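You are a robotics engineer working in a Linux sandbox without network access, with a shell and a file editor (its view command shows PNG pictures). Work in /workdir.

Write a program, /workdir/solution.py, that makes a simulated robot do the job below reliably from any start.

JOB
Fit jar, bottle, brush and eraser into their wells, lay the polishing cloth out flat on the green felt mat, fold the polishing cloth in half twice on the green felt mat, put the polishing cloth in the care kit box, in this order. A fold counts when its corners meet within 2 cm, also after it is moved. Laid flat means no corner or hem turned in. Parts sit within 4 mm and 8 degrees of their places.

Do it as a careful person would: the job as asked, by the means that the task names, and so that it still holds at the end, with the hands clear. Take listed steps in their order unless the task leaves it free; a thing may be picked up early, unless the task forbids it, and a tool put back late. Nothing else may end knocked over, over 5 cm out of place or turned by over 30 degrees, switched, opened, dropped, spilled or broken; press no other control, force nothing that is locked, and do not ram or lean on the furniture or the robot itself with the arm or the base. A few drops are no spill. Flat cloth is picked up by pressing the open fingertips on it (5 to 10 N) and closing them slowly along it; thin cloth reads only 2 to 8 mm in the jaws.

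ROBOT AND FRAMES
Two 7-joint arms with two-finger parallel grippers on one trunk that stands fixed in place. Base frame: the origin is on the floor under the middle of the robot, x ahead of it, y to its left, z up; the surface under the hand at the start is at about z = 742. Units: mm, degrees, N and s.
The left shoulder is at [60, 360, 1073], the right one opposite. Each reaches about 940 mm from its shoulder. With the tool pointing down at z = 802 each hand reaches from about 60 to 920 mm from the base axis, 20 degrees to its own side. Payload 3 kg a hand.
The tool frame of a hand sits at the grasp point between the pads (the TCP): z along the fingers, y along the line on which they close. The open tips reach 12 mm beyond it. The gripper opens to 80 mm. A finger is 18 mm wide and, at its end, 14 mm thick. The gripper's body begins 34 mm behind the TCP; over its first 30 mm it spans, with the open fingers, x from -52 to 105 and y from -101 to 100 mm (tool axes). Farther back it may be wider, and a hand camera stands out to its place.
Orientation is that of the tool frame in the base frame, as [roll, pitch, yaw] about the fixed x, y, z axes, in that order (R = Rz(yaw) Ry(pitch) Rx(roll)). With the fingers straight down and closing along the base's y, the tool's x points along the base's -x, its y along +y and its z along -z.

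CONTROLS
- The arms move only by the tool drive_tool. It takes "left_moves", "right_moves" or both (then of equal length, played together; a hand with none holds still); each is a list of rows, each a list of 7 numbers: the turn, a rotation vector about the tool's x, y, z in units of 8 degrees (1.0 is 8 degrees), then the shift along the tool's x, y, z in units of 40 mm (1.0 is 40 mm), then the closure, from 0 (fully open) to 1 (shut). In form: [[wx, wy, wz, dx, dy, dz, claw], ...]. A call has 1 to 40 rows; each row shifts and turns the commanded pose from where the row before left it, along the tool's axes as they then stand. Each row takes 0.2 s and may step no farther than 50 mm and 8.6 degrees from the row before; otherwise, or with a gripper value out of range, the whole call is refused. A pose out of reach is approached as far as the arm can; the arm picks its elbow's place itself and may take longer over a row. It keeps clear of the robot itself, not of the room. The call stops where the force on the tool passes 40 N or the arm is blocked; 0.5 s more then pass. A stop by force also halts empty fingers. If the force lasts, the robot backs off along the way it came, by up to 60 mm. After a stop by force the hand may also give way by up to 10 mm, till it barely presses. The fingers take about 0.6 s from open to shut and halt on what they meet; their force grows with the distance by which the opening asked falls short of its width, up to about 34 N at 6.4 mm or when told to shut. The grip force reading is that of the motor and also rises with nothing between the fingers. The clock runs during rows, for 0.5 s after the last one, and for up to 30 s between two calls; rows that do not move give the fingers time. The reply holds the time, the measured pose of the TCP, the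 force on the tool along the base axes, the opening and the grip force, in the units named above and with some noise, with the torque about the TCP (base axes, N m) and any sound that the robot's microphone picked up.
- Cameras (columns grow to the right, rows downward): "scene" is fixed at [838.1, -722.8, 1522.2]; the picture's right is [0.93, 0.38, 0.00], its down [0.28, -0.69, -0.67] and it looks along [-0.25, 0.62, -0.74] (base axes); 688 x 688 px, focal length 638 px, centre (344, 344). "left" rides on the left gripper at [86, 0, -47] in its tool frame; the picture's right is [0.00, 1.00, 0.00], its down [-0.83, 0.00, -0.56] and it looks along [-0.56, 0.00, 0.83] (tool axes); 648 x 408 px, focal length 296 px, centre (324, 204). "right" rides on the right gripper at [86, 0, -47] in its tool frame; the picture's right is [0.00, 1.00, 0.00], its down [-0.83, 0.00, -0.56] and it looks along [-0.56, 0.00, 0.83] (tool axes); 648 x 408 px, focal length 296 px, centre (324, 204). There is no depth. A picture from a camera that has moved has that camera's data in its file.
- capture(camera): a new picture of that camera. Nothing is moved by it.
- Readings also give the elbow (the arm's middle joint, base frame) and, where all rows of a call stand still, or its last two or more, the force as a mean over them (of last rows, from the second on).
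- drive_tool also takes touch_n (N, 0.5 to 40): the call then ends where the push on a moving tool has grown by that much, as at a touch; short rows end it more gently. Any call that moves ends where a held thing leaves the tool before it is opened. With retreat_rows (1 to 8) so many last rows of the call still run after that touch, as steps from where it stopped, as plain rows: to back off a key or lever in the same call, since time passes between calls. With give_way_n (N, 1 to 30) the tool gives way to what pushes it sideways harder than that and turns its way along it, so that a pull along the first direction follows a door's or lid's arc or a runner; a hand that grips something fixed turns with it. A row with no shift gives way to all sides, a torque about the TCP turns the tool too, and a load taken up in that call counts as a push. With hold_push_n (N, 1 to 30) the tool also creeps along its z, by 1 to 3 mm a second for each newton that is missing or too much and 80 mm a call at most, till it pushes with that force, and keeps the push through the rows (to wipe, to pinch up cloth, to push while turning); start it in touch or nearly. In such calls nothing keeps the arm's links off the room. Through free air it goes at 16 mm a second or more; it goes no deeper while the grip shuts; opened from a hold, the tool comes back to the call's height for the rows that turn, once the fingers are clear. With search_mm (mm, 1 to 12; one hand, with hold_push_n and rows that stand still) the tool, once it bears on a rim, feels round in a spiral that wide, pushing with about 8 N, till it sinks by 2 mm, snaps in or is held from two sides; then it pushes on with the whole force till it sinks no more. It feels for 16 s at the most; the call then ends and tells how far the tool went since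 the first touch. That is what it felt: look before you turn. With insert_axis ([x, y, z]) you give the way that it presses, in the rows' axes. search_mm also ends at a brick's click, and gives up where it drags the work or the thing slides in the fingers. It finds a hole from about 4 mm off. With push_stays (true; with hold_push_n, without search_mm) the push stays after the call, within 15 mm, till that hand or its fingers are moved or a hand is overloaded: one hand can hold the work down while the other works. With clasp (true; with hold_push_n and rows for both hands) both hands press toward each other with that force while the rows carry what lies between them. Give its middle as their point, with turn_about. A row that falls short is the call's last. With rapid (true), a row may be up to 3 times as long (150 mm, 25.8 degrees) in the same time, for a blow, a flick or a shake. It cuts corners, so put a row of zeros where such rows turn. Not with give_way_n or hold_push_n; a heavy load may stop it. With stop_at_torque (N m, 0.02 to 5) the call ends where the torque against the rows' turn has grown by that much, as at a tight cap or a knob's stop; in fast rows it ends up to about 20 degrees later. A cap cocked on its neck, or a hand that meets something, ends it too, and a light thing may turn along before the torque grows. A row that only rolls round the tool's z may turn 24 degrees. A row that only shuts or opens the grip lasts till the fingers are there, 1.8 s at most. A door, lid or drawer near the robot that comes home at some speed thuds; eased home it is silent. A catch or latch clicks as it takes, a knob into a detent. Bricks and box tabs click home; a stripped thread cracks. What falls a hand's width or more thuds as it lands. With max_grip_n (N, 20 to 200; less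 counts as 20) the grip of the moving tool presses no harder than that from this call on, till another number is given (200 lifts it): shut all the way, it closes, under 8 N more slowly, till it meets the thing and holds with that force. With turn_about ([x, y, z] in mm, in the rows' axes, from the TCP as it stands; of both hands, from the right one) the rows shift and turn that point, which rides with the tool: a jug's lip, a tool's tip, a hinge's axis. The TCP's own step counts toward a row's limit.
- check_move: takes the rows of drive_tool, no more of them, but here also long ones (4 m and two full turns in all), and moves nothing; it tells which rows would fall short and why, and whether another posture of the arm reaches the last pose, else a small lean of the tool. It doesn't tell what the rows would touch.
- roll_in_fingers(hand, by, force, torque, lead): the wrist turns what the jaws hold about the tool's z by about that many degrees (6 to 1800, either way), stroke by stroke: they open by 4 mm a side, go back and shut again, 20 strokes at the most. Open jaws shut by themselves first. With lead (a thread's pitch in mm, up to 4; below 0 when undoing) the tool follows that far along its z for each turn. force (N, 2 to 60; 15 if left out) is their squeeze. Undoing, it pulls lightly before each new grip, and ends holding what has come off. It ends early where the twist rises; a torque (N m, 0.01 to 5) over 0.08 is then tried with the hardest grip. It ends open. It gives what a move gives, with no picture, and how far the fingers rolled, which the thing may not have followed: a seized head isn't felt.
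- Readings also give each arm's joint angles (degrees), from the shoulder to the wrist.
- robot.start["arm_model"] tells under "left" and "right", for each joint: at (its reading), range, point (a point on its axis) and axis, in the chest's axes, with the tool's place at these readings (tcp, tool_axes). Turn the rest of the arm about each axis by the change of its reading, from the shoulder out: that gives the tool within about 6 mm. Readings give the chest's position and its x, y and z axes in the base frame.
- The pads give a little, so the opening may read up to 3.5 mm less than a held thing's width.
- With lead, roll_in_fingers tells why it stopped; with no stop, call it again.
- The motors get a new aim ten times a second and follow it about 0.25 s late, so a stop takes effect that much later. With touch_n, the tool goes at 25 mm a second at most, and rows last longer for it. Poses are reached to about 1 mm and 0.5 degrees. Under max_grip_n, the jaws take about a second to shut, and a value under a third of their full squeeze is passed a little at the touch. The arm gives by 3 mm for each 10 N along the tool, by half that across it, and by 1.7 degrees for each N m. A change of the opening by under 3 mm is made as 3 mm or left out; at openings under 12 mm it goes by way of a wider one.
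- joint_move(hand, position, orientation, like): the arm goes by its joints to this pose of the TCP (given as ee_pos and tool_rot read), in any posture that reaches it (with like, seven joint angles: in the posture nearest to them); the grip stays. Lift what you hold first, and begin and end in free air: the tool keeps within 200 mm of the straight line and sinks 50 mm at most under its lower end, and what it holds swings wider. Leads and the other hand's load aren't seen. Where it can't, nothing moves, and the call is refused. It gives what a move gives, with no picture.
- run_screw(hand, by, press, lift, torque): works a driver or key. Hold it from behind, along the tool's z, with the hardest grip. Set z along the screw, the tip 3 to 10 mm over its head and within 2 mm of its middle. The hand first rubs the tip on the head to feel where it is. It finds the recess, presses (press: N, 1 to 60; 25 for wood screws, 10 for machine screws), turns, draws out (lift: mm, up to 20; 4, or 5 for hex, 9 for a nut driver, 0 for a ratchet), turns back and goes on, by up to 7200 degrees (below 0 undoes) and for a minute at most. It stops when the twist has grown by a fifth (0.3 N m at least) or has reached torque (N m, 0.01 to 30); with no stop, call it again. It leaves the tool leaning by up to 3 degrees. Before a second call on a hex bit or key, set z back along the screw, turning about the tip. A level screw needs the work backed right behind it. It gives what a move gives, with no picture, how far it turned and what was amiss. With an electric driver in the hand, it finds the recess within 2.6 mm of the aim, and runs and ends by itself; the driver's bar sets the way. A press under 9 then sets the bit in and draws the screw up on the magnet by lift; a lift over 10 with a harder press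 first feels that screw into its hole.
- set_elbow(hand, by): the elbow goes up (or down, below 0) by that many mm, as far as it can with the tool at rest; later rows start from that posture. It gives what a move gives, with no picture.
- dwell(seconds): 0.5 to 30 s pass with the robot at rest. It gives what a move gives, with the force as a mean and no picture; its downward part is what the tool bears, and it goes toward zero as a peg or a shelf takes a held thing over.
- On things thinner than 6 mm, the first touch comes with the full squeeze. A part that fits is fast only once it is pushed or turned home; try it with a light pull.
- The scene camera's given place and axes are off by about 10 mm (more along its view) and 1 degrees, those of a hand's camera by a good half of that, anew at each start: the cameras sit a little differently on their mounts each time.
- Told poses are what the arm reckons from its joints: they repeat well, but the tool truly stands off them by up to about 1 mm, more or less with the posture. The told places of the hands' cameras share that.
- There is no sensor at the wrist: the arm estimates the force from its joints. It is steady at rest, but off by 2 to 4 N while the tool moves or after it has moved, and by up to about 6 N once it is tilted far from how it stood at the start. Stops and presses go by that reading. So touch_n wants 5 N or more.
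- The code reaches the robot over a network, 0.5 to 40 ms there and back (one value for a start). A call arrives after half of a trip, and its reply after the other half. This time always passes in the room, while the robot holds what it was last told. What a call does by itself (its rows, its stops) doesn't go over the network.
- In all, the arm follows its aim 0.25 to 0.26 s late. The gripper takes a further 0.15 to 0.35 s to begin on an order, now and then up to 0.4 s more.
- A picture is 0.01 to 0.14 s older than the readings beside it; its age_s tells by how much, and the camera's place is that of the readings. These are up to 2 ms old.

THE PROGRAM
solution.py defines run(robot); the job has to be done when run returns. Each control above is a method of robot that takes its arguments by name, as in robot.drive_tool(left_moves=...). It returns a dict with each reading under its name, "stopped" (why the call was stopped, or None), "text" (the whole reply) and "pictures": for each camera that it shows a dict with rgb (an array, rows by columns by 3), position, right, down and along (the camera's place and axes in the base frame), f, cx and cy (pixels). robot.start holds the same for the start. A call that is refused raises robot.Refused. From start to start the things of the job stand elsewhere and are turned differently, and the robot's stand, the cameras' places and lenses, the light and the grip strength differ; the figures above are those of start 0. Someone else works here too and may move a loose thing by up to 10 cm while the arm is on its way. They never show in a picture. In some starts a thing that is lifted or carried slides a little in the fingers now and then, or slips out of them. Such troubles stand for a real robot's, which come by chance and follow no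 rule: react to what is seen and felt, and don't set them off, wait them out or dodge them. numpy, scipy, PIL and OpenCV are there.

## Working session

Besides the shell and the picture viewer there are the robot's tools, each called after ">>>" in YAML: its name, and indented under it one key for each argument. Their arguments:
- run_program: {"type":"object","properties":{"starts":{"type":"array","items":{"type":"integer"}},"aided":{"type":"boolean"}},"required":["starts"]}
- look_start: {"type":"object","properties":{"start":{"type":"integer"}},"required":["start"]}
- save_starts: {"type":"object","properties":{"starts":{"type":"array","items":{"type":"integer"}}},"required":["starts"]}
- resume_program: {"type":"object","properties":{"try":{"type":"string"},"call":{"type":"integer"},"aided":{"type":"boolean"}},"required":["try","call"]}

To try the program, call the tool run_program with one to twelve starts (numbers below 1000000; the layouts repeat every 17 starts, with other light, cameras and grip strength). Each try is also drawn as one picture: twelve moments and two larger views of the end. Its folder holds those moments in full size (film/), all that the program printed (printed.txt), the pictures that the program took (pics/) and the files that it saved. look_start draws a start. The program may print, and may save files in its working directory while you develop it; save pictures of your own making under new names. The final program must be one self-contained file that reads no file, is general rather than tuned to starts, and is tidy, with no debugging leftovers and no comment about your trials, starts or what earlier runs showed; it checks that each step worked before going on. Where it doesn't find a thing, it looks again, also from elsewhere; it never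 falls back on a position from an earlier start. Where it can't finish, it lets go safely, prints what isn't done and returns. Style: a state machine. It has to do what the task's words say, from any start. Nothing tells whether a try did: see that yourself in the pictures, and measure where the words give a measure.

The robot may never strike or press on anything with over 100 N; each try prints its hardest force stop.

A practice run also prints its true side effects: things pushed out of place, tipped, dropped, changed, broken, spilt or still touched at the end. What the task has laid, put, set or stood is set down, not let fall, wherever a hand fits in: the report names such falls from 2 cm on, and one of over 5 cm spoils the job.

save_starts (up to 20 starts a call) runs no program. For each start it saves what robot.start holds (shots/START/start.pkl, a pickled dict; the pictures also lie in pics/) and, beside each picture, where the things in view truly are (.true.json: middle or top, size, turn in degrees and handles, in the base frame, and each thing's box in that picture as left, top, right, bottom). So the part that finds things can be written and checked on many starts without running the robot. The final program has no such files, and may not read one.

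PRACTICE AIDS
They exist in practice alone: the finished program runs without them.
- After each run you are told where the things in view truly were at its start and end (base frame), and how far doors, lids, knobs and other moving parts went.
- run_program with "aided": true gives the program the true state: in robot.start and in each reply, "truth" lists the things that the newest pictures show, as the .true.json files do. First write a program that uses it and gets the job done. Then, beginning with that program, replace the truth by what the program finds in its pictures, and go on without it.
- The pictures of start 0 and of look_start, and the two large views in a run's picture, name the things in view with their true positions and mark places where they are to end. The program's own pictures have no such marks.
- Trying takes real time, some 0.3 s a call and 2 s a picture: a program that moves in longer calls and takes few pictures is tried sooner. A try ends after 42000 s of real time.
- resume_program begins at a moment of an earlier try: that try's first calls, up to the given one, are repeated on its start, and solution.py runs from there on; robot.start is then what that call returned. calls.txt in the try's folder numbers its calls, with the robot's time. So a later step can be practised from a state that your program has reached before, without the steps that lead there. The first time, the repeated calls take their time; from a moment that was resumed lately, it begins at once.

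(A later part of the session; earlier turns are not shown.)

```bash
cd /workdir && cat x3.py && cat x4.py && cat m_main.py && cat devjob.py && cat build.py
```

```text
N=int(os.getcwd().split('start')[-1])%12
DEPTH=(17,25,33)[N%3]; PIN=N//3%2; HANG=(0,-15)[N//6]
print('VARIANT depth',DEPTH,'pin',PIN,'hang',HANG)
def tap(self,point,facing,floor,depth,yaw,pitch=0):
    arms=self.arms; out=heading(facing)
    def at(way,z): return vec(*point+out*(way-pitch/5),z,yaw,pitch,0)
    z=floor+TIP_LENGTH+pitch/10
    arms.travel({'right':at(20,z+25)},{'right':0},810)
    arms.go('right',at(20,z+4),step=10,rest=0)
    arms.go('right',at(20,z-1.5),step=3)
    arms.go('right',at(9-depth,z-1.5),step=5)
    arms.go('right',at(16-depth,z+3),at(16-depth,z+45),step=20,rest=0)
def turn_packet(self):
    c=self.cloth; arms=self.arms
    self.slide_cloth(vec(*c.centre,c.yaw),vec(self.home[0]-65,c.centre[1],0))
    c=self.see_cloth(); tip=c.corners(c.yaw)[3]
    f=LEFT+c.yaw; p=c.edge(f,-35,30)[0]; tap(self,p,f,MAT_Z,13,f,12); self.show('tapy','right')
    f=AHEAD+c.yaw; p=c.edge(f,35,30)[0]; tap(self,p,f,MAT_Z,13,f,12); self.show('tapx','right')
    return self.stow_cloth
def stow_cloth(self):
    c,arms=self.see_cloth(MAT_Z+6),self.arms; centre=self.box((*TRAY_CENTRE,0))[:2]
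    _,tip,_,far=c.corners(c.yaw); yaw=bearing(far-tip); d=heading(yaw)
    first=vec(*tip+d*DEPTH,790,yaw,0,0)
    self.bring('right',at_height(first,TRAVEL_Z)); self.show('above','right')
    if PIN:
        pin=vec(*far-d*45,790,yaw-180+0,0,0)
        arms.travel({'left':pin},{'left':30}); self.bear_down({'left':pin},4)
    arms.go('right',first,step=25,rest=0)
    low=raised(touching(first),-2)
    arms.go('right',raised(low,5),step=10,rest=0); arms.go('right',raised(low,-2),step=3)
    self.show('down','right')
    self.work_fingers({'right':raised(low,-2)},24)
    self.show('gathered','right')
    arms.go('right',raised(low,1.5),step=4)
    for _ in range(4):
        if not arms.set_gap({'right':0},max_grip_n=200): break
    self.show('shut','right')
    if PIN: arms.travel({'left':PARK['left']},{'left':FULL_OPENING})
    def on(s,z,p): return vec(*first[:2]+d*s,z,yaw,p,0)
    arms.go('right',on(0,790,0),on(20,860,HANG/2),on(55,935,HANG),on(60,985,HANG),step=18,rest=2); self.show('hanging','right','scene')
    def at(u,z,p=0): return vec(*centre-heading(self.box.yaw+45)*u,z,self.box.yaw+45,p,0)
    arms.go('right',at(-90,985,HANG),step=20,rest=4); self.show('over','right','scene')
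    arms.go('right',at(-90,950,HANG),at(-35,920,HANG),at(25,870,HANG*.7),step=12); self.show('landing','right','scene')
    end=112-DEPTH
    arms.go('right',at(end-22,815,HANG*.3),at(end-4,775),at(end,763),step=10); self.show('laid','right','scene')
    arms.set_gap({'right':48},rows=3); self.show('loosed','right')
    arms.go('right',at(end,860),step=20)
    self.cloth.centre=centre
    return self.check_all
def check_all(self):
    arms=self.arms; centre=self.box((*TRAY_CENTRE,0))[:2]
    def see():
        v=self.unscreened(self.look_at(centre-(40,0),1030,0)); self.show('rest','right'); return Silhouette([v],self.mat.origin,TRAY_FLOOR+3)
    c=see(); print('tray',(c.corners(c.yaw)-centre).round().tolist())
    if c.share<.2: return None
    f=LEFT+c.yaw; p=c.edge(f,0,30)[0]; room=(centre[1]+99)-p[1]; print('room',round(room))
    if room>24: tap(self,p-heading(f)*max(0,31-room),f,TRAY_FLOOR,13-max(0,31-room),f); see()
Job.turn_packet=turn_packet; Job.stow_cloth=stow_cloth; Job.check_all=check_all

def show(self,tag,*hands):
    old=SPY.tag; SPY.tag=tag; SPY.known.pop('polishing cloth',None)
    for h in hands: self.look(h) if h in HANDS else self.robot.capture(camera=h)
    t=SPY.known.get('polishing cloth'); SPY.tag=old
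    SPY.say('   @',tag,t and t[0],t and t[-1],'o',[self.arms.opening(h) for h in hands if h in HANDS],self.arms.pose(hands[0])[:3].round().astype(int).tolist())
Job.show=show
class Job(ClothStates):
    """Runs the states one after another, each a limited number of times."""

    VISITS = 14

    def run(self, state):
        visits = Counter()
        try:
            while state:
                visits[state.__name__, self.part] += 1
                if visits[state.__name__, self.part] > self.VISITS and state != self.choose_part:
                    raise GiveUp(f"{state.__name__} does not succeed")
                state = state()
        except (GiveUp, self.robot.Refused) as reason:
            print("Stopped:", reason)
        self.arms.travel(PARK, dict.fromkeys(HANDS, FULL_OPENING))


def run(robot):
    job = Job(robot)
    job.run(job.survey)
import pickle,time,glob,os,traceback,io
np.set_printoptions(precision=1,suppress=True,linewidth=200)
class Spy:
    def __init__(s,robot):
        s.r=robot; s.start=robot.start; s.Refused=robot.Refused; s.log=[]; s.n=0; s.truth=robot.start.get('truth'); s.last=robot.start; s.tag=''
        s.f=open('trace.txt','w'); s.pic=open('log.pks','wb'); s.k=0; s.known={}
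    def say(s,*a): print(*a,file=s.f,flush=True)
    def __getattr__(s,name):
        def f(**k):
            t=time.time(); r=getattr(s.r,name)(**k); s.n+=1
            if 'clock' in r:
                s.last=r
                hs=[h for h in HANDS if h+'_moves' in k or k.get('hand')==h]
                line='#%d t=%.1f real %.0f n=%d %s %s'%(s.n,r['clock'],time.time()-t,len(k.get('left_moves') or k.get('right_moves') or []),{a:b for a,b in k.items() if 'moves' not in a} or '',r['stopped'] or '')
                for h in hs: line+=' | %s %s %s F%s o%.1f g%.0f'%(h[0],r[h+'_ee_pos'],r[h+'_tool_rot'],r[h+'_force'],r[h+'_opening'],r[h+'_grip_force'])
                extra=[l for l in r['text'].split('\n') if not l.startswith(('left','right','clock','chest','stopped')) or ' hand' in l[:12]]
                s.say(line,*extra)
            if name=='capture':
                d={**s.last,**r}; c=k['camera']; p=dict(d['pictures'][c]); p['rgb']=cv2.imencode('.png',p['rgb'],[cv2.IMWRITE_PNG_COMPRESSION,1])[1]; d['pictures']={c:p}
                pickle.dump((s.tag,c,d),s.pic); s.pic.flush(); s.say('#%d pic %d %s %s'%(s.n,s.k,c,s.tag)); s.k+=1
                for t in r.get('truth',[]):
                    n=t['name']; v=np.array(t.get('own_corners') or t.get('centre') or t.get('top')).round().astype(int).tolist()
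                    v=(v,t.get('turn'),t.get('lies_open'),t.get('top_z'))
                    if s.known.get(n)!=v:
                        s.known[n]=v; s.say('     truth',n,*[x for x in v if x is not None])
            return r
        return f
class Pick(pickle.Pickler):
    def persistent_id(s,o):
        if isinstance(o,Spy): return 'spy'
        if isinstance(o,Part): return 'part:'+o.name
        if isinstance(o,type) and o.__name__ in globals() and globals()[o.__name__] is o: return 'class:'+o.__name__
def unpick(f,spy):
    u=pickle.Unpickler(f)
    u.persistent_load=lambda i: spy if i=='spy' else next(p for p in PARTS if p.name==i[5:]) if i[:5]=='part:' else globals()[i[6:]]
    return u.load()
QUIET=('choose_part','let_go','carry_part','study_cloth','take_part','survey','insert_part','turn_strip','turn_packet')
def note(*a): SPY.say('   >',*a)
def spread(C): return [round(float(np.linalg.norm(np.subtract(C[i],C[j])))) for i,j in((0,1),(1,2),(2,3),(3,0),(0,2),(1,3))]
_see=ClothStates.see_cloth
def see_noted(self,*a,**k):
    c=_see(self,*a,**k); K=c.corners(c.yaw); t=SPY.known.get('polishing cloth')
    note('cloth share %.3f yaw %.1f'%(c.share,c.yaw),c.centre.round(),K.astype(int).tolist(),spread(K),'TRUE',t and (spread(t[0]),t[2:]))
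    return c
ClothStates.see_cloth=see_noted
def run(robot):
    global SPY
    SPY=spy=Spy(robot); job=Job(spy); name='survey'
    if RESUME:
        best=None
        for f in glob.glob('/workdir/runs/%s*/snap_*.pkl'%RESUME[0]):
            if abs(float(f.split('snap_')[1].split('_')[0])-robot.start['clock'])<0.06 and (best is None or f>best): 
                d=unpick(open(f,'rb'),spy)
                if np.allclose(d[1]['arms'].reading['right_ee_pos']+d[1]['arms'].reading['left_ee_pos'],robot.start['right_ee_pos']+robot.start['left_ee_pos'],atol=1): best=f; name,state=d
        job.__dict__.update(state); name=RESUME[1] if len(RESUME)>1 else name
    k=[0]
    def wrapped(n,fn):
        def w():
            spy.tag=n; k[0]+=1
            with open('snap_%.1f_%03d_%s.pkl'%(job.arms.reading['clock'],k[0],n),'wb') as f: Pick(f).dump((n,{a:b for a,b in job.__dict__.items() if type(b).__name__!="function"}))
            spy.say('== %s %s (after call %d)'%(n,job.part.name if job.part else '',spy.n)); n in QUIET or print(n,end=' ')
            if n in STOP.split(','): return None
            t=time.process_time(); nxt=fn(); spy.say('   cpu %.1f'%(time.process_time()-t)); return nxt
        w.__name__=n; return w
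    import inspect,re
    src=open('/workdir/solution.py').read()
    for n in set(re.findall(r'self\.(\w+)(?= if | else |$|,|\))',src,re.M))|{name}:
        fn=getattr(type(job),n,None)
        if inspect.isfunction(fn) and len(inspect.signature(fn).parameters)==1 and 'def %s(self)'%n in src: setattr(job,n,wrapped(n,getattr(job,n)))
    job.survey_=getattr(job,name)
    try: job.run(job.survey_)
    except Exception: traceback.print_exc(); spy.say(traceback.format_exc())
"""python3 build.py [dev [resume_run_dir [state]]]"""
import sys,os
names=[n for n in('head','motion','things','plan','vision','fabric','job','cloth','main') if os.path.exists(f'/workdir/m_{n}.py')]
parts=[open(f'/workdir/m_{n}.py').read().strip('\n') for n in names]
src='\n\n\n'.join(parts)+'\n'
if len(sys.argv)>1:
    src+='\n\nRESUME=%r\nSTOP=%r\n'%(sys.argv[2:],os.environ.get('STOP',''))+open('/workdir/devjob.py').read()+''.join(open(f).read() for f in os.environ.get('EXTRA','').split())
open('/workdir/solution.py','w').write(src)
compile(src,'solution.py','exec'); print(len(src.split('\n')),'lines')
```

```bash
cd /workdir && cat m_head.py m_motion.py m_things.py m_fabric.py
```

```text
import math
from collections import Counter
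from copy import copy
from dataclasses import dataclass
from functools import cache, cached_property
from itertools import product

import cv2
import numpy as np
from scipy import ndimage
from scipy.optimize import least_squares
from scipy.spatial.transform import Rotation

# ---------------------------------------------------------------------------
# Poses and motion
#
# A pose is [x, y, z, yaw, pitch, roll]. All zero angles: fingers down, closing
# along the base's y, camera on the robot's side. Pitch swings the fingertips
# away from the camera, roll swings them to the left.
# ---------------------------------------------------------------------------

HANDS = ("left", "right")
FINGERS_DOWN = np.diag([-1.0, 1.0, -1.0])
FULL_OPENING = 80.0
TIP_LENGTH = 12.0
TRAVEL_Z = 890.0
UP = np.array([0.0, 0.0, 1.0])


def vec(*values):
    return np.array(values, float)


PARK = {"left": vec(430, 420, 1000, 0, 0, 0), "right": vec(430, -440, 1000, 0, 0, 0)}


def unit(v):
    return v / (np.linalg.norm(v, axis=-1, keepdims=True) + 1e-9)


def heading(degrees):
    return vec(math.cos(math.radians(degrees)), math.sin(math.radians(degrees)))


def bearing(v):
    return math.degrees(math.atan2(v[1], v[0]))


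def wrap(degrees, period=360.0):
    return (degrees + period / 2) % period - period / 2


def turned(yaw, pitch=0.0, roll=0.0):
    return Rotation.from_euler("ZYX", [yaw, -pitch, roll], degrees=True).as_matrix()


def tool_axes(pose):
    return turned(*pose[3:]) @ FINGERS_DOWN


def pose_from(position, axes, near_yaw):
    yaw, pitch, roll = Rotation.from_matrix(axes @ FINGERS_DOWN).as_euler("ZYX", degrees=True)
    return vec(*position, near_yaw + wrap(yaw - near_yaw), -pitch, roll)


def raised(pose, by):
    return pose + vec(0, 0, by, 0, 0, 0)


def at_height(pose, z):
    return raised(pose, z - pose[2])


class Arms:
    """Drives both arms through base-frame poses and keeps their last readings."""

    def __init__(self, robot):
        self.robot = robot
        self.reading = robot.start
        self.aim = {hand: np.zeros(6) for hand in HANDS}
        self.aim = {hand: self.pose(hand) for hand in HANDS}
        self.gap = {hand: self.opening(hand) for hand in HANDS}

    def pose(self, hand):
        axes = Rotation.from_euler("xyz", self.reading[hand + "_tool_rot"], degrees=True).as_matrix()
        return pose_from(self.reading[hand + "_ee_pos"], axes, self.aim[hand][3])

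    def opening(self, hand):
        return self.reading[hand + "_opening"]

    def force(self, hand):
        return np.array(self.reading[hand + "_force"], float)

    def rows(self, start, poses, gaps):
        rows = []
        for pose, gap in zip(poses, gaps):
            axes = tool_axes(start)
            turn = Rotation.from_matrix(axes.T @ tool_axes(pose)).as_rotvec(degrees=True) / 8
            shift = axes.T @ (pose[:3] - start[:3]) / 40
            rows.append([*turn.tolist(), *shift.tolist(), float(np.clip(1 - gap / FULL_OPENING, 0, 1))])
            start = pose
        return rows

    def play(self, paths, gaps=None, **options):
        """Runs one pose a row for each hand in paths. Returns why it stopped, or None."""
        count = len(next(iter(paths.values())))
        gaps = {hand: np.broadcast_to((gaps or {}).get(hand, self.gap[hand]), count) for hand in paths}
        for first in range(0, count, 40):
            part = slice(first, first + 40)
            moves = {hand + "_moves": self.rows(self.aim[hand], paths[hand][part], gaps[hand][part])
                     for hand in paths}
            self.reading = self.robot.drive_tool(**moves, **options)
            stopped = self.reading["stopped"] or ("out of reach" in self.reading["text"] and "out of reach")
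            for hand in paths:
                self.aim[hand] = np.array(paths[hand][part][-1], float)
                self.gap[hand] = float(gaps[hand][part][-1])
                if stopped or "hold_push_n" in options:
                    self.aim[hand] = self.pose(hand)
                    self.aim[hand][2] -= 0.3 * max(0.0, self.force(hand)[2])
            if stopped:
                return stopped
        return None

    def move(self, routes, step=45.0, turn=8.0, rest=1, gaps=None, **options):
        """Moves hands along straight legs, in step with each other; routes holds each hand's waypoints."""
        routes = {hand: np.vstack([self.aim[hand], route]) for hand, route in routes.items()}
        paths = {hand: [] for hand in routes}
        for leg in range(len(next(iter(routes.values()))) - 1):
            changes = [route[leg + 1] - route[leg] for route in routes.values()]
            count = max(max(np.linalg.norm(c[:3]) / step, np.linalg.norm(c[3:]) / turn) for c in changes)
            count = math.ceil(count - 1e-6)
            for hand, route in routes.items():
                paths[hand] += list(np.linspace(route[leg], route[leg + 1], count + 1)[1:])
        for hand, path in paths.items():
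            path += [routes[hand][-1]] * (rest if path else max(rest, 1))
        return self.play(paths, gaps, **options)

    def go(self, hand, *waypoints, gap=None, **options):
        return self.move({hand: waypoints}, gaps=None if gap is None else {hand: gap}, **options)

    def travel(self, targets, gaps=None, height=TRAVEL_Z):
        """Brings empty hands to their targets: up, across and down."""
        self.move({hand: [at_height(self.aim[hand], max(self.aim[hand][2], height))] for hand in targets}, step=35)
        for hand in targets:
            self.aim[hand] = self.pose(hand)
        above = {hand: [at_height(pose, max(pose[2], height))] for hand, pose in targets.items()}
        if self.move(above, gaps=gaps) and self.move(above, gaps=gaps):
            for hand, (pose,) in above.items():
                if np.linalg.norm(self.pose(hand) - pose) > 25:
                    self.unwind(hand)
            self.move(above, gaps=gaps)
        if any(pose[2] < height for pose in targets.values()):
            self.move({hand: [pose] for hand, pose in targets.items()}, step=35)

    def unwind(self, hand):
        """Takes an arm that has run into its joints' ends back to the posture it began in."""
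        self.go(hand, at_height(self.aim[hand], PARK[hand][2]))
        self.reading = self.robot.joint_move(hand=hand, position=PARK[hand][:3].tolist(), orientation=[180, 0, 180],
                                             like=self.robot.start[hand + "_joint angles"])
        self.aim[hand] = PARK[hand].copy()

    def set_gap(self, gaps, rows=1, **options):
        """Opens or shuts fingers evenly over so many rows, with the tools at rest."""
        ramps = {hand: np.linspace(min(self.opening(hand), FULL_OPENING), gap, rows + 1)[1:]
                 for hand, gap in gaps.items()}
        return self.play({hand: [self.aim[hand]] * rows for hand in gaps}, ramps, **options)

    def home_in(self, hand, pose, point=(0, 0, 0), tolerance=0.4, tries=5):
        """Corrects the aim until a point (tool frame) of the measured pose is over its place at pose."""
        wanted = pose[:3] + tool_axes(pose) @ point
        for _ in range(tries):
            now = self.pose(hand)
            miss = vec(*(wanted - now[:3] - tool_axes(now) @ point), *(pose[3:] - now[3:]))
            if np.linalg.norm(miss[:2]) < tolerance and abs(miss[3]) < 0.4:
                break
            self.go(hand, self.aim[hand] + miss * vec(0.8, 0.8, 0.5, 0.8, 0.3, 0.3), rest=1)
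        return np.linalg.norm(miss[:2])


SHOULDERS = {"left": vec(60, 360, 1073), "right": vec(60, -360, 1073)}
WRIST_REACH = 706.0
YAW_RANGE = {"left": (-195.0, 105.0), "right": (-105.0, 195.0)}


def reach_margin(hand, pose):
    """How far (mm) the wrist is from full stretch; negative too where the last joint runs out."""
    along = tool_axes(pose)[:, 2]
    outward = pose[:3] - 207 * along - SHOULDERS[hand]
    wrist = outward - 88 * unit(outward - along * (outward @ along))
    low, high = YAW_RANGE[hand]
    twist = pose[3] - bearing(outward)
    return min(WRIST_REACH - np.linalg.norm(wrist), 2 * (twist - low), 2 * (high - twist))


# ---------------------------------------------------------------------------
# The things of the job
# ---------------------------------------------------------------------------

MAT_Z = 742.0
MAT_SIZE = (420.0, 900.0)
BOX_SIZE = (286.0, 206.0)
BOX_INSIDE = (282.0, 200.4)
BOX_TOP = 768.0
INSERT_TOP = 764.0
WELL_FLOOR = 750.0
TRAY_FLOOR = 746.0
TRAY_CENTRE = (-39.0, 0.0)
TRAY_SIZE = (200.0, 198.0)
WELL_PLAY = 1.2
UPRIGHT = 5.0


class Frame:
    """Place and orientation of a rigid thing."""

    def __init__(self, origin, axes):
        self.origin, self.axes = np.array(origin, float), axes

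    @staticmethod
    def upright(x, y, z, yaw):
        return Frame((x, y, z), turned(yaw))

    @staticmethod
    def of_tool(pose):
        return Frame(pose[:3], tool_axes(pose))

    def __call__(self, points):
        return np.asarray(points, float) @ self.axes.T + self.origin

    def __matmul__(self, other):
        return Frame(self(other.origin), self.axes @ other.axes)

    def inverse(self):
        return Frame(-self.origin @ self.axes, self.axes.T)

    def nudged(self, change):
        """Shifted along (mm) and turned about (degrees) its own axes."""
        return self @ Frame(change[:3], Rotation.from_rotvec(change[3:6], degrees=True).as_matrix())

    def as_pose(self, near_yaw):
        return pose_from(self.origin, self.axes, near_yaw)

    @property
    def yaw(self):
        return bearing(self.axes[:, 0])

    @property
    def tilt(self):
        return math.degrees(math.acos(np.clip(self.axes[2, 2], -1, 1)))


@dataclass(frozen=True)
class Part:
    """A part's own frame has its origin in the middle of its foot, x along its length."""
    name: str
    size: tuple
    round: bool
    well: tuple
    grip_height: float
    grip_turn: float
    grip_shifts: tuple
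    pitches: tuple

    @property
    def middle(self):
        return vec(0, 0, self.size[2] / 2)

    def span(self, grip):
        """The part's width between the fingers; grip is the tool's frame in the part's."""
        return np.abs(grip.axes[:, 1]) @ self.size

    def seat(self, box):
        return box @ Frame.upright(*self.well, WELL_FLOOR - MAT_Z, 90)


JAR = Part("jar", (50, 50, 43), True, (102, 66), 35, 0, (0,), (0, 10, 20))
BOTTLE = Part("bottle", (34, 34, 92), True, (102, 8), 62, 0, (0,), (0, 10, 20))
BRUSH = Part("brush", (72, 28, 36), False, (118, -58), 33, 0, (-12, -18), (0, 10, 20))
ERASER = Part("eraser", (50, 18, 32), False, (80, -58), 35, 90, (0,), (28, -30))
PARTS = (JAR, BOTTLE, BRUSH, ERASER)
# ---------------------------------------------------------------------------
# The looks of the cloth
# ---------------------------------------------------------------------------

CLOTH_SIDE = 302.0


def redness(view):
    red, green, blue = cv2.split(view.colours)
    return np.minimum(red - green, 3 * (green - blue)) / (red + green + 0.05)


class Silhouette:
    """The cloth from above: the largest patch of ground that is orange in every view that shows it."""

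    def __init__(self, views, centre, level=MAT_Z + 2):
        origin = np.round(centre[:2]) - (400, 560)
        ground = lattice(origin[0] + np.arange(800), origin[1] + np.arange(1120), (level,)).reshape(1120, 800, 3)
        seen, bare = np.zeros((2, *ground.shape[:2]), bool)
        for view in views:
            pixels = view.project(ground).astype(np.float32)
            shown = view.lookup(view.clear, pixels)
            seen |= shown
            bare |= shown & (cv2.remap(redness(view), pixels, None, cv2.INTER_LINEAR) < 0.07)
        mask = cv2.morphologyEx((seen & ~bare).astype(np.uint8), cv2.MORPH_OPEN, np.ones((3, 3)))
        contours = cv2.findContours(mask, cv2.RETR_EXTERNAL, cv2.CHAIN_APPROX_NONE)[0]
        contour = max(contours, key=cv2.contourArea, default=np.zeros((1, 1, 2), np.int32))
        inside = cv2.fillPoly(np.zeros_like(mask), [contour], 1)
        self.rim = contour[:, 0] + origin
        self.points = ground[inside > 0][:, :2]
        self.centre = self.points.mean(axis=0)
        self.share = len(self.points) / CLOTH_SIDE ** 2
        hidden = ndimage.binary_dilation(~seen, iterations=3)[contour[:, 0, 1], contour[:, 0, 0]]
        self.cut = self.rim[hidden]

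    @property
    def found(self):
        return self.share > 0.08

    @property
    def whole(self):
        return self.found and len(self.cut) < 15

    @property
    def yaw(self):
        """The turn of the smallest rectangle round it, between -45 and 45 degrees."""
        return wrap(cv2.minAreaRect(self.rim.astype(np.float32))[2], 90)

    def extent(self, direction):
        return np.ptp(self.rim @ heading(direction))

    def edge(self, direction, aside=0.0, length=110.0):
        """The middle and the outward bearing of a stretch of the rim that faces in direction."""
        out, left = heading(direction), heading(direction + 90)
        local = (self.rim - self.centre) @ np.c_[left, out] - (aside, 0)
        stations = np.arange(-length / 2, length / 2 + 1, 5)
        depths = [local[np.abs(local[:, 0] - station) < 2, 1].max(initial=-np.inf) for station in stations]
        met = np.isfinite(depths)
        slope, depth = np.polyfit(stations[met], np.array(depths)[met], 1)
        return self.centre + left * aside + out * depth, direction - math.degrees(math.atan(slope))

    def corners(self, yaw):
        """Its outermost points: near left, near right, far right and far left."""
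        return np.array([self.rim[np.argmax(self.rim @ heading(yaw + turn))] for turn in (135, 225, 315, 45)])

    def worst_corner(self):
        """Of the points where its edges would meet, the one farthest off the rim: how far, the point, its bearing."""
        found = []
        for direction in self.yaw + np.arange(0, 360, 90):
            (first, facing), (second, turned_facing) = self.edge(direction, 80, 60), self.edge(direction + 90, -80, 60)
            normals = np.array([heading(facing), heading(turned_facing)])
            point = np.linalg.lstsq(normals, np.sum(normals * (first, second), axis=1), rcond=None)[0]
            found.append((np.linalg.norm(self.rim - point, axis=1).min(), point, direction + 45))
        return max(found, key=lambda corner: corner[0])

    @property
    def spread(self):
        return self.share > 0.985

    @property
    def flat(self):
        return self.spread and self.worst_corner()[0] < 7

    def folded(self, times):
        """Whether it has the outline of a cloth folded in half so many times."""
        short, long = sorted(self.extent(self.yaw + turn) for turn in (0, 90))
        if times == 1:
            return 0.47 < self.share < 0.59 and short < 172 and 285 < long < 328
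        return 0.22 < self.share < 0.34 and long < 190

    def stayed(self, view, slack):
        """Whether a later picture still shows cloth all over it, but for slack along the rim."""
        points = self.points[::23]
        points = points[[cv2.pointPolygonTest(self.rim.astype(np.float32), point.tolist(), True) > slack for point in points]]
        pixels = view.project(np.insert(points, 2, MAT_Z + 2, axis=1))
        shown = view.lookup(view.clear, pixels)
        return np.sum(view.lookup(redness(view), pixels)[shown] < 0.07) < 8 + 0.01 * shown.sum()
```

```bash
cd /workdir && cat m_job.py m_plan.py
```

```text
# ---------------------------------------------------------------------------
# The job
# ---------------------------------------------------------------------------

OTHER = {"left": "right", "right": "left"}
SURE = 0.55
PART_GRIP_N = 30


class GiveUp(Exception):
    """The job can't go on."""


@dataclass
class Hold:
    """A part in a hand: grip is the tool's frame in the part's, goal is where the part is going."""
    hand: str
    part: Part
    grip: Frame
    goal: Frame
    into_well: bool
    may_lean: bool = False
    release: np.ndarray = None
    first_look: Frame = None
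    misses: int = 0


class Workplace:
    """The robot with what it knows about the table."""

    def __init__(self, robot):
        self.robot = robot
        self.arms = Arms(robot)
        self.cameras = {hand: Camera() for hand in HANDS}
        self.mat = self.box = None
        self.places = {}
        self.hints = {}
        self.seated = []

    def view(self, hand, picture):
        return View(self.cameras[hand], picture, Frame.of_tool(self.arms.pose(hand)), self.arms.opening(hand))

    def look(self, hand):
        return self.view(hand, self.robot.capture(camera=hand)["pictures"][hand])

    def bring(self, hand, pose, gap=FULL_OPENING, height=TRAVEL_Z):
        """Moves one empty hand to pose, with the other one out of its way."""
        other = OTHER[hand]
        if np.linalg.norm(self.arms.aim[other][:3] - PARK[other][:3]) > 10:
            self.arms.travel({other: PARK[other]}, {other: FULL_OPENING})
        self.arms.travel({hand: pose}, {hand: gap}, height)

    def look_at(self, target, height=1000, turn=0, pitches=STEEP):
        """A picture of target by the hand nearer to it, turned so far from pointing straight at it."""
        hand = "right" if target[1] < 40 else "left"
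        yaw = bearing(target[:2] - SHOULDERS[hand][:2]) / 2 + (turn if hand == "right" else -turn)
        self.bring(hand, look_pose(hand, target[:2], height, yaw, pitches))
        return self.look(hand)

    def obstacles(self, but=None):
        return box_obstacles(self.box) + [Obstacle.of_part(part, place) for part, place in self.places.items()
                                          if part != but]

    def floor(self, points):
        """The points moved down or up onto whatever level lies under them."""
        local = self.box.inverse()(points)
        inside = np.all(np.abs(local[:, :2]) < np.array(BOX_SIZE) / 2, axis=1)
        level = np.where(local[:, 0] > TRAY_CENTRE[0] + TRAY_SIZE[0] / 2, INSERT_TOP, TRAY_FLOOR)
        return np.c_[points[:, :2], np.where(inside, level, MAT_Z)]

    def spots(self, part, points):
        """Those of the points, brought onto the floor, where no other part stands."""
        spots = self.floor(points)
        for other, place in self.places.items():
            if other != part:
                spots = spots[Obstacle.of_part(other, place).beside(spots) > 4]
        return spots

    def spot_part(self, part, views, points):
        """Looks for a part standing over one of the points and notes its place. Returns whether it was found."""
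        score, place = find_part(part, views, self.spots(part, points))
        if score < 0.35:
            return False
        model = fit_part(part, views, place, (5, 5, 0), 8 * UP)
        if score > SURE or model.support > 0.7:
            self.places[part] = model.place
        return part in self.places

    def doubt(self, part):
        """Forgets a part's place, but for where to look first."""
        self.hints[part] = self.places.pop(part)(part.middle)

    def unscreened(self, view):
        return view.behind(*[place(corners(part)) for part, place in self.places.items()])

    def check_box(self, view):
        """Fits the box anew, after a search if it is not where it was."""
        view = self.unscreened(view)
        for start in (lambda: self.box, lambda: find_box([view], self.mat)[1]):
            model = Model(start() or self.box, box_outline(self.seated), (5, 5, 0, 0, 0, 1), darker_inside=True)
            fit([model], [view], (5, 2, 1))
            if model.support > 0.8:
                self.box = model.place
                self.places.update({part: part.seat(self.box) for part in self.seated})
                return

    def check_seat(self, part, views):
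        """Notes the part as seated if the pictures show it down in its well. Returns whether they do."""
        seat = part.seat(self.box)
        model = Model(seat, part_outline(part, INSERT_TOP - WELL_FLOOR), (1, 1, 6, 0, 0, 0))
        views = [self.unscreened(view) for view in views]
        fit([model], views, (5, 2, 1))
        coloured = part_probes(part).agreement(views, seat.origin[None], seat.axes)[0] > 0.1
        if coloured and model.support > 0.65 and np.abs(model.place.origin - seat.origin).max() < 3:
            self.hints.pop(part, None)
            self.places[part] = seat
            self.seated.append(part)
        return part in self.seated


class PartStates(Workplace):
    """The states that bring the parts into their wells. Each returns the next state."""

    hold = None

    @property
    def part(self):
        return next((part for part in PARTS if part not in self.seated), None)

    def survey(self):
        """Finds mat, box and parts, and learns from them how the hand cameras sit."""
        views = {hand: [] for hand in HANDS}

        def look_from(**targets):
            self.arms.travel({hand: look_pose(hand, *target) for hand, target in targets.items()},
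                             dict.fromkeys(HANDS, FULL_OPENING))
            for hand in HANDS:
                views[hand].append(self.look(hand))

        look_from(left=((590, 200), 1030, 0), right=((590, -220), 1030, 0))
        look_from(left=((760, 200), 1030, 0), right=((760, -220), 1030, 0))
        for hand in HANDS:
            self.cameras[hand].balance(views[hand])
        score, self.mat = find_mat(views["left"] + views["right"])
        if score < SURE:
            return self.survey
        mat = Model(self.mat, mat_outline, (60, 60, 0, 0, 0, 5), darker_inside=True)
        fit([mat], views["left"] + views["right"], (30, 15, 8))
        score, self.box = find_box(views["right"], mat.place)
        if score < SURE:
            return self.survey
        wells, far_end = self.box((90, 0, 0))[:2], mat.place((-40, 290, 0))[:2]
        look_from(left=(far_end, 960, -90), right=(wells, 900, 0))
        look_from(left=(far_end, 930, -20), right=(wells, 890, 80))
        look_from(left=(far_end, 960, 50), right=(wells, 900, 155))
        everything = views["left"] + views["right"]
        fit([mat], everything, (30, 20, 12, 6), self.cameras.values())
        box = Model(find_box(views["right"], mat.place)[1], box_outline(()), (15, 15, 0, 0, 0, 5), darker_inside=True)
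        fit([mat, box], everything, (6, 4, 2, 1, 1), self.cameras.values())
        if min(mat.support, box.support) < 0.75:
            return self.survey
        self.mat, self.box = mat.place, box.place
        for part in PARTS:
            self.spot_part(part, views["left"][:3] + views["right"][:2], self.mat(part_area()))
        return self.choose_part

    def choose_part(self):
        if self.part is None:
            return self.study_cloth
        if self.hints:
            return self.inspect_part
        return self.take_part if len(self.places) == len(PARTS) else self.search_part

    def search_part(self):
        """Looks from one place after another for a part whose place is not known."""
        part = next(part for part in PARTS if part not in self.places)
        area, best = self.mat(part_area()), (0.4, None)
        for offset, turn in (((-60, -80), 0), ((-60, 160), 0), ((-40, -300), 0), ((80, -80), 70), ((80, 160), 70),
                             ((-200, 0), 0), ((40, -300), 90), ((-60, 330), 0)):
            view = self.look_at(self.mat((*offset, 0)), 1020, turn)
            if self.spot_part(part, [view], area):
                return self.choose_part
            best = max(best, find_any_way(part, [view], self.spots(part, area[::3])), key=lambda found: found[0])
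            if best[0] > 0.8:
                break
        if best[1] is None:
            raise GiveUp(f"the {part.name} was not found")
        self.hints[part] = best[1](part.middle)
        return self.inspect_part

    def inspect_part(self):
        """Looks from three sides at the place where a part should be, and finds how it stands or lies."""
        part, hint = self.hints.popitem()
        views = [self.look_at(hint, 910, turn, SLANTING) for turn in (-50, 20, 100)]
        if np.linalg.norm(hint - self.box.origin) < 220:
            self.check_box(views[1].behind(hint + lattice(*[(-30, 30)] * 3)))
        if part is not self.part or not self.check_seat(part, views):
            merit, place = find_any_way(part, [self.unscreened(view) for view in views], self.spots(part, around(hint, 130, 6)))
            if merit > SURE:
                self.places[part] = place
        return self.choose_part

    def free_places(self, part, near):
        """Places on the mat or in the tray where a part can be stood, the roomiest and nearest first."""
        spots = self.mat(lattice(np.arange(-130, 0, 25), np.arange(-130, 150, 25), (0,)))
        spots = spots[spots[:, 1] < 40]
        room = np.min([obstacle.beside(spots) for obstacle in self.obstacles(but=part)], axis=0)
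        spots = np.vstack([spots, self.box((*TRAY_CENTRE, TRAY_FLOOR - MAT_Z))])
        order = np.argsort(-np.minimum([*room, 95], 110) + np.linalg.norm(spots - near, axis=1) / 20)
        return [Frame.upright(*spots[k], self.mat.yaw + yaw) for k in order[:3] for yaw in (90 * (part is ERASER), 45, 135)]

    def plan_transfer(self, part):
        """The hand, grasp and goal for a part: its well if the right hand can do that, else a free place."""
        place, obstacles, seat = self.places[part], self.obstacles(but=part), part.seat(self.box)
        fallen = place.tilt > UPRIGHT
        options = [("right", seat)] * (not fallen) + list(product(HANDS[::-1], self.free_places(part, place.origin)))
        for hand, goal in options:
            transfer = best_transfer(hand, part, place, goal, obstacles)
            if transfer:
                grasp, side, grip = transfer
                return Hold(hand, part, grip, goal, goal is seat, fallen), grasp, side
        raise GiveUp(f"no hand can take the {part.name}")

    def take_part(self):
        part, arms = self.part, self.arms
        hold, grasp, side = self.plan_transfer(part)
        hand = hold.hand
        self.bring(hand, at_height(grasp, TRAVEL_Z), open_gap(part, hold.grip))
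        views = [self.look(hand)]
        if not self.still_there(part, views[0]):
            return self.choose_part
        arms.go(hand, at_height(grasp, max(grasp[2] + 35, Obstacle.of_part(part, side).top + 20)), step=30)
        views.append(self.look(hand))
        model = fit_part(part, views, side, *((vec(2, 2, 2), 1) if hold.may_lean else ((5, 5, 0), 5 * UP)))
        self.doubt(part)
        if model.support < 0.55:
            return self.choose_part
        grasp = (model.place @ hold.grip).as_pose(grasp[3])
        arms.go(hand, raised(grasp, 25), step=25, rest=0)
        if arms.go(hand, grasp, step=5, touch_n=10):
            return self.choose_part
        arms.home_in(hand, grasp, tolerance=0.8, tries=3)
        arms.set_gap({hand: 0}, max_grip_n=PART_GRIP_N)
        miss = model.place.inverse()(arms.pose(hand)[:3]) - hold.grip.origin
        closing = hold.grip.axes[:, 1]
        hold.grip = Frame(hold.grip.origin + miss - closing * (miss @ closing), hold.grip.axes)
        self.hold = hold
        if not self.holding():
            return self.let_go
        if part.round:
            hold.first_look = self.in_hand(self.look(hand), hold.grip.inverse(), [(0, 0)], 2)
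        return self.carry_part

    def still_there(self, part, view):
        """Checks the loose parts in a close picture; False if the part to take or a neighbour has been moved."""
        for other, place in list(self.places.items()):
            if other in self.seated or (other != part and not view.lookup(view.clear, view.project(place(corners(other)))).all()):
                continue
            model = Model(place, part_outline(other), (3, 3, 0, 0, 0, 0))
            fit([model], [view], (4, 2))
            if model.support < 0.6 and part_probes(other).agreement([view], place.origin[None], place.axes)[0] < 0.3:
                self.doubt(other)
        return not self.hints

    def holding(self):
        return -6 < self.arms.opening(self.hold.hand) - self.hold.part.span(self.hold.grip) < 4

    def in_hand(self, view, start, slides, slack):
        """The held part's frame in the tool's: the best fit from start on, with each of some slides (ahead, up)."""
        closing = self.hold.grip.axes[:, 1]
        freedom = (*(0.4 + slack * (1 - np.abs(closing))), *(slack * np.abs(closing)))
        models = [Model(view.tool @ start.nudged(vec(*(ahead * np.cross(closing, UP) + up * UP), 0, 0, 0)),
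                        part_outline(self.hold.part), freedom) for ahead, up in slides]
        for model in models:
            fit([model], [view], (4, 2, 1))
        best = max(enumerate(models), key=lambda pair: pair[1].support - 0.01 * pair[0])[1]
        return view.tool.inverse() @ best.place

    def slid_grip(self, view):
        """The grip as it is now, judged by how the part has shifted in the picture since it was taken."""
        hold = self.hold
        now = self.in_hand(view, hold.first_look, [(0, 0), (0, -6), (7, -4), (-7, -4), (0, -12)], 5)
        return hold.grip @ hold.first_look @ now.inverse()

    def carry_part(self):
        hold, arms = self.hold, self.arms
        start, obstacles = arms.aim[hold.hand], self.obstacles()
        _, hold.release = best_release(hold.hand, hold.part, hold.grip, hold.goal, obstacles, start[3], hold.may_lean)
        hover = raised(hold.release, 15 + (INSERT_TOP - WELL_FLOOR) * hold.into_well)
        cargo = hold.grip.inverse()(np.vstack([band.vertices[::5] for band in LOOKS[hold.part]]))
        arms.go(hold.hand, *low_route(hold.hand, start, hover, cargo, obstacles), hover, step=35)
        if not self.holding():
            return self.let_go
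        return self.insert_part if hold.into_well else self.stand_part

    def insert_part(self):
        """Lowers the part into its well; where it meets the rim, it comes again a little to one side."""
        hold, arms = self.hold, self.arms
        hand, view = hold.hand, self.look(hold.hand)
        self.check_box(view.behind((view.tool @ hold.grip.inverse())(corners(hold.part))))
        seat = hold.part.seat(self.box)
        if np.linalg.norm(seat.origin - hold.goal.origin) > 5:
            hold.goal = seat
            return self.carry_part
        seat = seat @ hold.goal.inverse() @ Frame.of_tool(hold.release) @ hold.grip.inverse()
        grip = self.slid_grip(view) if hold.part.round else hold.grip
        slide = (hold.grip @ grip.inverse())(hold.part.middle) - hold.part.middle
        sunk_grip = Frame(hold.grip.origin - slide[2] * UP, hold.grip.axes)
        if hold.misses >= 6 or np.linalg.norm(slide) > 11:
            hold.grip, hold.goal, hold.into_well = sunk_grip, self.free_places(hold.part, seat.origin)[0], False
            return self.carry_part
        if (np.linalg.norm(slide[:2]) < 2) != (hold.misses == 1):
            grip = sunk_grip
        offset = heading(135 * hold.misses) * min(0.4 * hold.misses + 0.5, 2.2) * (hold.misses > hold.part.round)
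        release = (seat @ grip).as_pose(hold.release[3]) + vec(*offset, 0, 0, 0, 0)
        depth = INSERT_TOP - WELL_FLOOR
        arms.go(hand, raised(release, depth + 5), step=8)
        arms.home_in(hand, raised(release, depth + 5), grip.inverse().origin)
        entry = arms.aim[hand]
        if not arms.go(hand, raised(entry, -10), step=2.5, rest=0, touch_n=6):
            arms.go(hand, raised(entry, -depth - 9), step=3, rest=0, touch_n=7)
        if not self.holding() or arms.pose(hand)[2] < release[2] + depth / 2:
            return self.let_go
        hold.misses += 1
        arms.go(hand, raised(release, depth + 8), step=8)
        return self.insert_part if self.holding() else self.let_go

    def stand_part(self):
        hold = self.hold
        self.arms.go(hold.hand, raised(hold.release, -6), step=3, rest=0, touch_n=6)
        return self.let_go

    def let_go(self):
        """Opens the fingers, lifts them clear, and sees whether the part sits in its well."""
        hold, arms, self.hold = self.hold, self.arms, None
        hand, part = hold.hand, hold.part
        pose = arms.aim[hand]
        self.hints[part] = (Frame.of_tool(pose) @ hold.grip.inverse())(part.middle)
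        if arms.opening(hand) > 15:
            arms.set_gap({hand: min(FULL_OPENING, arms.opening(hand) + (8 if hold.into_well else 20))})
        arms.go(hand, at_height(pose, max(pose[2], TRAVEL_Z)), step=25)
        if hold.into_well:
            view = self.look(hand)
            self.check_box(view.behind(part.seat(self.box)(corners(part))))
            self.check_seat(part, [view])
        return self.choose_part


def part_area():
    return lattice(np.arange(-300, 240, 5), np.arange(-450, 450, 5), (0,))
# ---------------------------------------------------------------------------
# Room for the hand
# ---------------------------------------------------------------------------


def lattice(xs, ys, zs):
    return np.stack(np.meshgrid(xs, ys, zs), -1).reshape(-1, 3).astype(float)


HAND_BODY = np.vstack([lattice((-22, 0, 22), np.linspace(-101, 101, 17), (-34, -55, -80)),
                       lattice((-52, -37), np.linspace(-20, 20, 4), (-34, -70)),
                       lattice(np.linspace(40, 105, 6), np.linspace(-22, 22, 5), (-34,)),
                       lattice((-50, 0, 50), (-50, 0, 50), (-110, -160, -210))])


def finger_points(gap):
    half = np.vstack([lattice((-9, 0, 9), (gap / 2, gap / 2 + 14), (TIP_LENGTH, 0)),
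                      lattice((-11, 11), (gap / 2 + 20,), (-14,)), lattice((-13, 13), (gap / 2 + 32,), (-30,))])
    return np.vstack([half, half * (1, -1, 1)])


@dataclass
class Obstacle:
    """An upright prism with a rounded rectangle for its footprint."""
    place: Frame
    half: tuple
    radius: float
    top: float

    @staticmethod
    def of_part(part, place):
        if part.round and place.tilt < UPRIGHT:
            return Obstacle(place, (0, 0), part.size[0] / 2, place.origin[2] + part.size[2])
        halves = place.axes * part.size / 2
        longest = halves[:, np.argmax(np.linalg.norm(halves[:2], axis=0))]
        middle = Frame.upright(*place(part.middle), bearing(longest))
        extent = np.abs(middle.axes.T @ halves).sum(axis=1)
        return Obstacle(middle, extent[:2], 0, middle.origin[2] + extent[2])

    def beside(self, points):
        local = np.abs(self.place.inverse()(points)[..., :2]) - self.half
        return np.linalg.norm(np.maximum(local, 0), axis=-1) - self.radius

    def distance(self, points):
        return np.maximum(self.beside(points), points[..., 2] - self.top)


def box_obstacles(box):
    length, width = BOX_SIZE
    walls = [((side * length / 2, 0), (0, width / 2)) for side in (-1, 1)]
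    walls += [((0, side * width / 2), (length / 2, 0)) for side in (-1, 1)]
    return [Obstacle(box @ Frame.upright(*middle, 0, 0), half, 3, BOX_TOP) for middle, half in walls] + [
        Obstacle(box @ Frame.upright(101, 0, 0, 0), (40, width / 2), 0, INSERT_TOP),
        Obstacle(box, (length / 2, width / 2), 0, TRAY_FLOOR)]


def clearance(points, obstacles):
    return min(obstacle.distance(points).min() for obstacle in obstacles)


def hand_clearance(pose, gap, obstacles):
    points = Frame.of_tool(pose)(np.vstack([HAND_BODY, finger_points(gap)]))
    return min(clearance(points, obstacles), points[:, 2].min() - MAT_Z)


def open_gap(part, grip):
    return min(FULL_OPENING, part.span(grip) + 22)


def corners(part):
    length, width, height = part.size
    return lattice((-length / 2, length / 2), (-width / 2, width / 2), (0, height))


def standing_grips(part, place):
    """Ways to hold a standing part: each the part's place and the tool's frame on it."""
    for turn, shift, pitch in product(range(0, 360, 15 if part.round else 180), part.grip_shifts, part.pitches):
        grip = Frame.of_tool(vec(shift, 0, part.grip_height, part.grip_turn, pitch, 0))
        yield place @ Frame.upright(0, 0, 0, turn), grip


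def fallen_grips(part, place):
    """Slanting holds across a level width of a fallen part, from which the wrist can stand it up."""
    for spin, turn in product((0, 180), (0,) if part.round else (0, 90)):
        side = place @ Frame.upright(0, 0, 0, spin)
        if abs((side.axes @ turned(turn))[2, 1]) > 0.5:
            continue
        for shift, drop, pitch in product((-8, 0, 8), (2, 10, 22), range(-65, 66, 10)):
            grip = Frame.of_tool(vec(*heading(turn) * shift, part.size[2] - drop, turn, pitch, 0))
            if (side @ grip).axes[2, 2] < -0.6 and grip.inverse()(corners(part))[:, 2].min() > -31:
                yield side, grip


def reachable_pose(hand, tool):
    """The tool frame as a pose whose yaw lies in the middle of the hand's range."""
    return tool.as_pose(bearing(tool.origin - SHOULDERS[hand]) + sum(YAW_RANGE[hand]) / 2)


def ease(hand, pose, gap, obstacles, room):
    """How comfortable a pose is; below zero where it can't be taken."""
    return min(reach_margin(hand, pose) / 30, (hand_clearance(pose, gap, obstacles) - room) / (2 * room), 1.0)


def best_release(hand, part, grip, goal, obstacles, from_yaw, may_lean=False):
    """The easiest pose that stands a part, held by grip, on goal; it may lean where it rights itself."""
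    lean = 0.5 * math.degrees(math.atan2(min(part.size[:2]), part.size[2]))
    choices = []
    for turn, tilt in product(range(0, 360, 15 if part.round else 180), (0, lean, -lean) if may_lean else (0,)):
        place = (goal @ Frame.upright(0, 0, 0, turn)).nudged(vec(0, 0, 0, *tilt * grip.axes[:, 1]))
        place.origin[2] += goal.origin[2] - place(corners(part))[:, 2].min()
        pose = reachable_pose(hand, place @ grip)
        comfort = ease(hand, pose, part.span(grip) + 6, obstacles, 1.5)
        choices.append((comfort - abs(pose[3] - from_yaw) / 2000 - abs(tilt) / 100, pose))
    return max(choices, key=lambda choice: choice[0])


def best_transfer(hand, part, place, goal, obstacles):
    """The grasp pose and the grip that make both taking and setting down easiest, or None."""
    fallen = place.tilt > UPRIGHT
    choices = []
    for side, grip in (fallen_grips if fallen else standing_grips)(part, place):
        grasp = reachable_pose(hand, side @ grip)
        taking = ease(hand, grasp, open_gap(part, grip), obstacles, 1.5 if fallen else 4.0)
        if taking > 0:
            outward = bearing(grasp[:2] - SHOULDERS[hand][:2])
            shallow = np.linalg.norm(grip.origin - part.middle) / 40 * fallen
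            awkward = abs(grasp[4]) / 200 + max(0.0, -grasp[4]) / 60 + abs(grasp[3] - outward) / 2000
            choices.append((taking - shallow - awkward, grasp, side, grip))
    best = None
    for taking, grasp, side, grip in sorted(choices, key=lambda choice: -choice[0])[:40]:
        setting, _ = best_release(hand, part, grip, goal, obstacles, grasp[3], fallen)
        if setting > -0.1 and (best is None or taking + setting > best[0]):
            best = (taking + setting, grasp, side, grip)
    return best and best[1:]


STEEP = (-20, -10, 0, 10, 20)
SLANTING = (15, 5, -5, -20)


def look_pose(hand, target, height, yaw, pitches=STEEP):
    """A pose at that height from which the hand's camera sees target above the fingers."""
    for pitch in pitches:
        axes = tool_axes(vec(0, 0, 0, yaw, pitch, 0))
        lens, ray = axes @ (86, 0, -47), axes @ (-0.44, 0, 0.9)
        position = vec(*target, MAT_Z) - ray * (MAT_Z - height - lens[2]) / ray[2] - lens
        pose = vec(*position, yaw, pitch, 0)
        if reach_margin(hand, pose) > 8:
            break
    return pose


def low_route(hand, start, end, cargo, obstacles, headroom=15.0):
    """Poses from over start to over end that keep a load (points in the tool frame) as low as things allow."""
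    body = np.vstack([HAND_BODY, finger_points(50), cargo])
    middle = (start + end) / 2
    best = None
    for detour in [(0, 0), *product((-180, -120, -60), (-120, 0, 120))]:
        via = middle + vec(*detour, 0, 0, 0, 0)
        legs = [np.linspace(a, b, 2 + int(np.linalg.norm((b - a) * (1, 1, 0, 4, 4, 4)) / 22))[:-1]
                for a, b in ((start, via), (via, end))]
        poses = np.vstack([*legs, end])
        margins = [reach_margin(hand, pose) for pose in poses]
        if best and min(margins) < min(0, margins[0], margins[-1]) - 3:
            continue
        points = np.array([Frame.of_tool(pose)(body) for pose in poses])
        lifts = MAT_Z - points[..., 2].min(axis=1)
        for obstacle in obstacles:
            lifts = np.maximum(lifts, np.where(obstacle.beside(points) < 20, obstacle.top - points[..., 2], -np.inf).max(axis=1))
        apart = np.abs(np.subtract.outer(*[np.arange(len(poses))] * 2))
        poses[:, 2] = (poses[:, 2] + lifts + headroom - 22 * np.maximum(apart - 1, 0)).max(axis=1)
        cost = np.sum(poses[:, 2] - start[2] + 10)
        if best is None or cost < best[0]:
            best = cost, poses
    return best[1]
```

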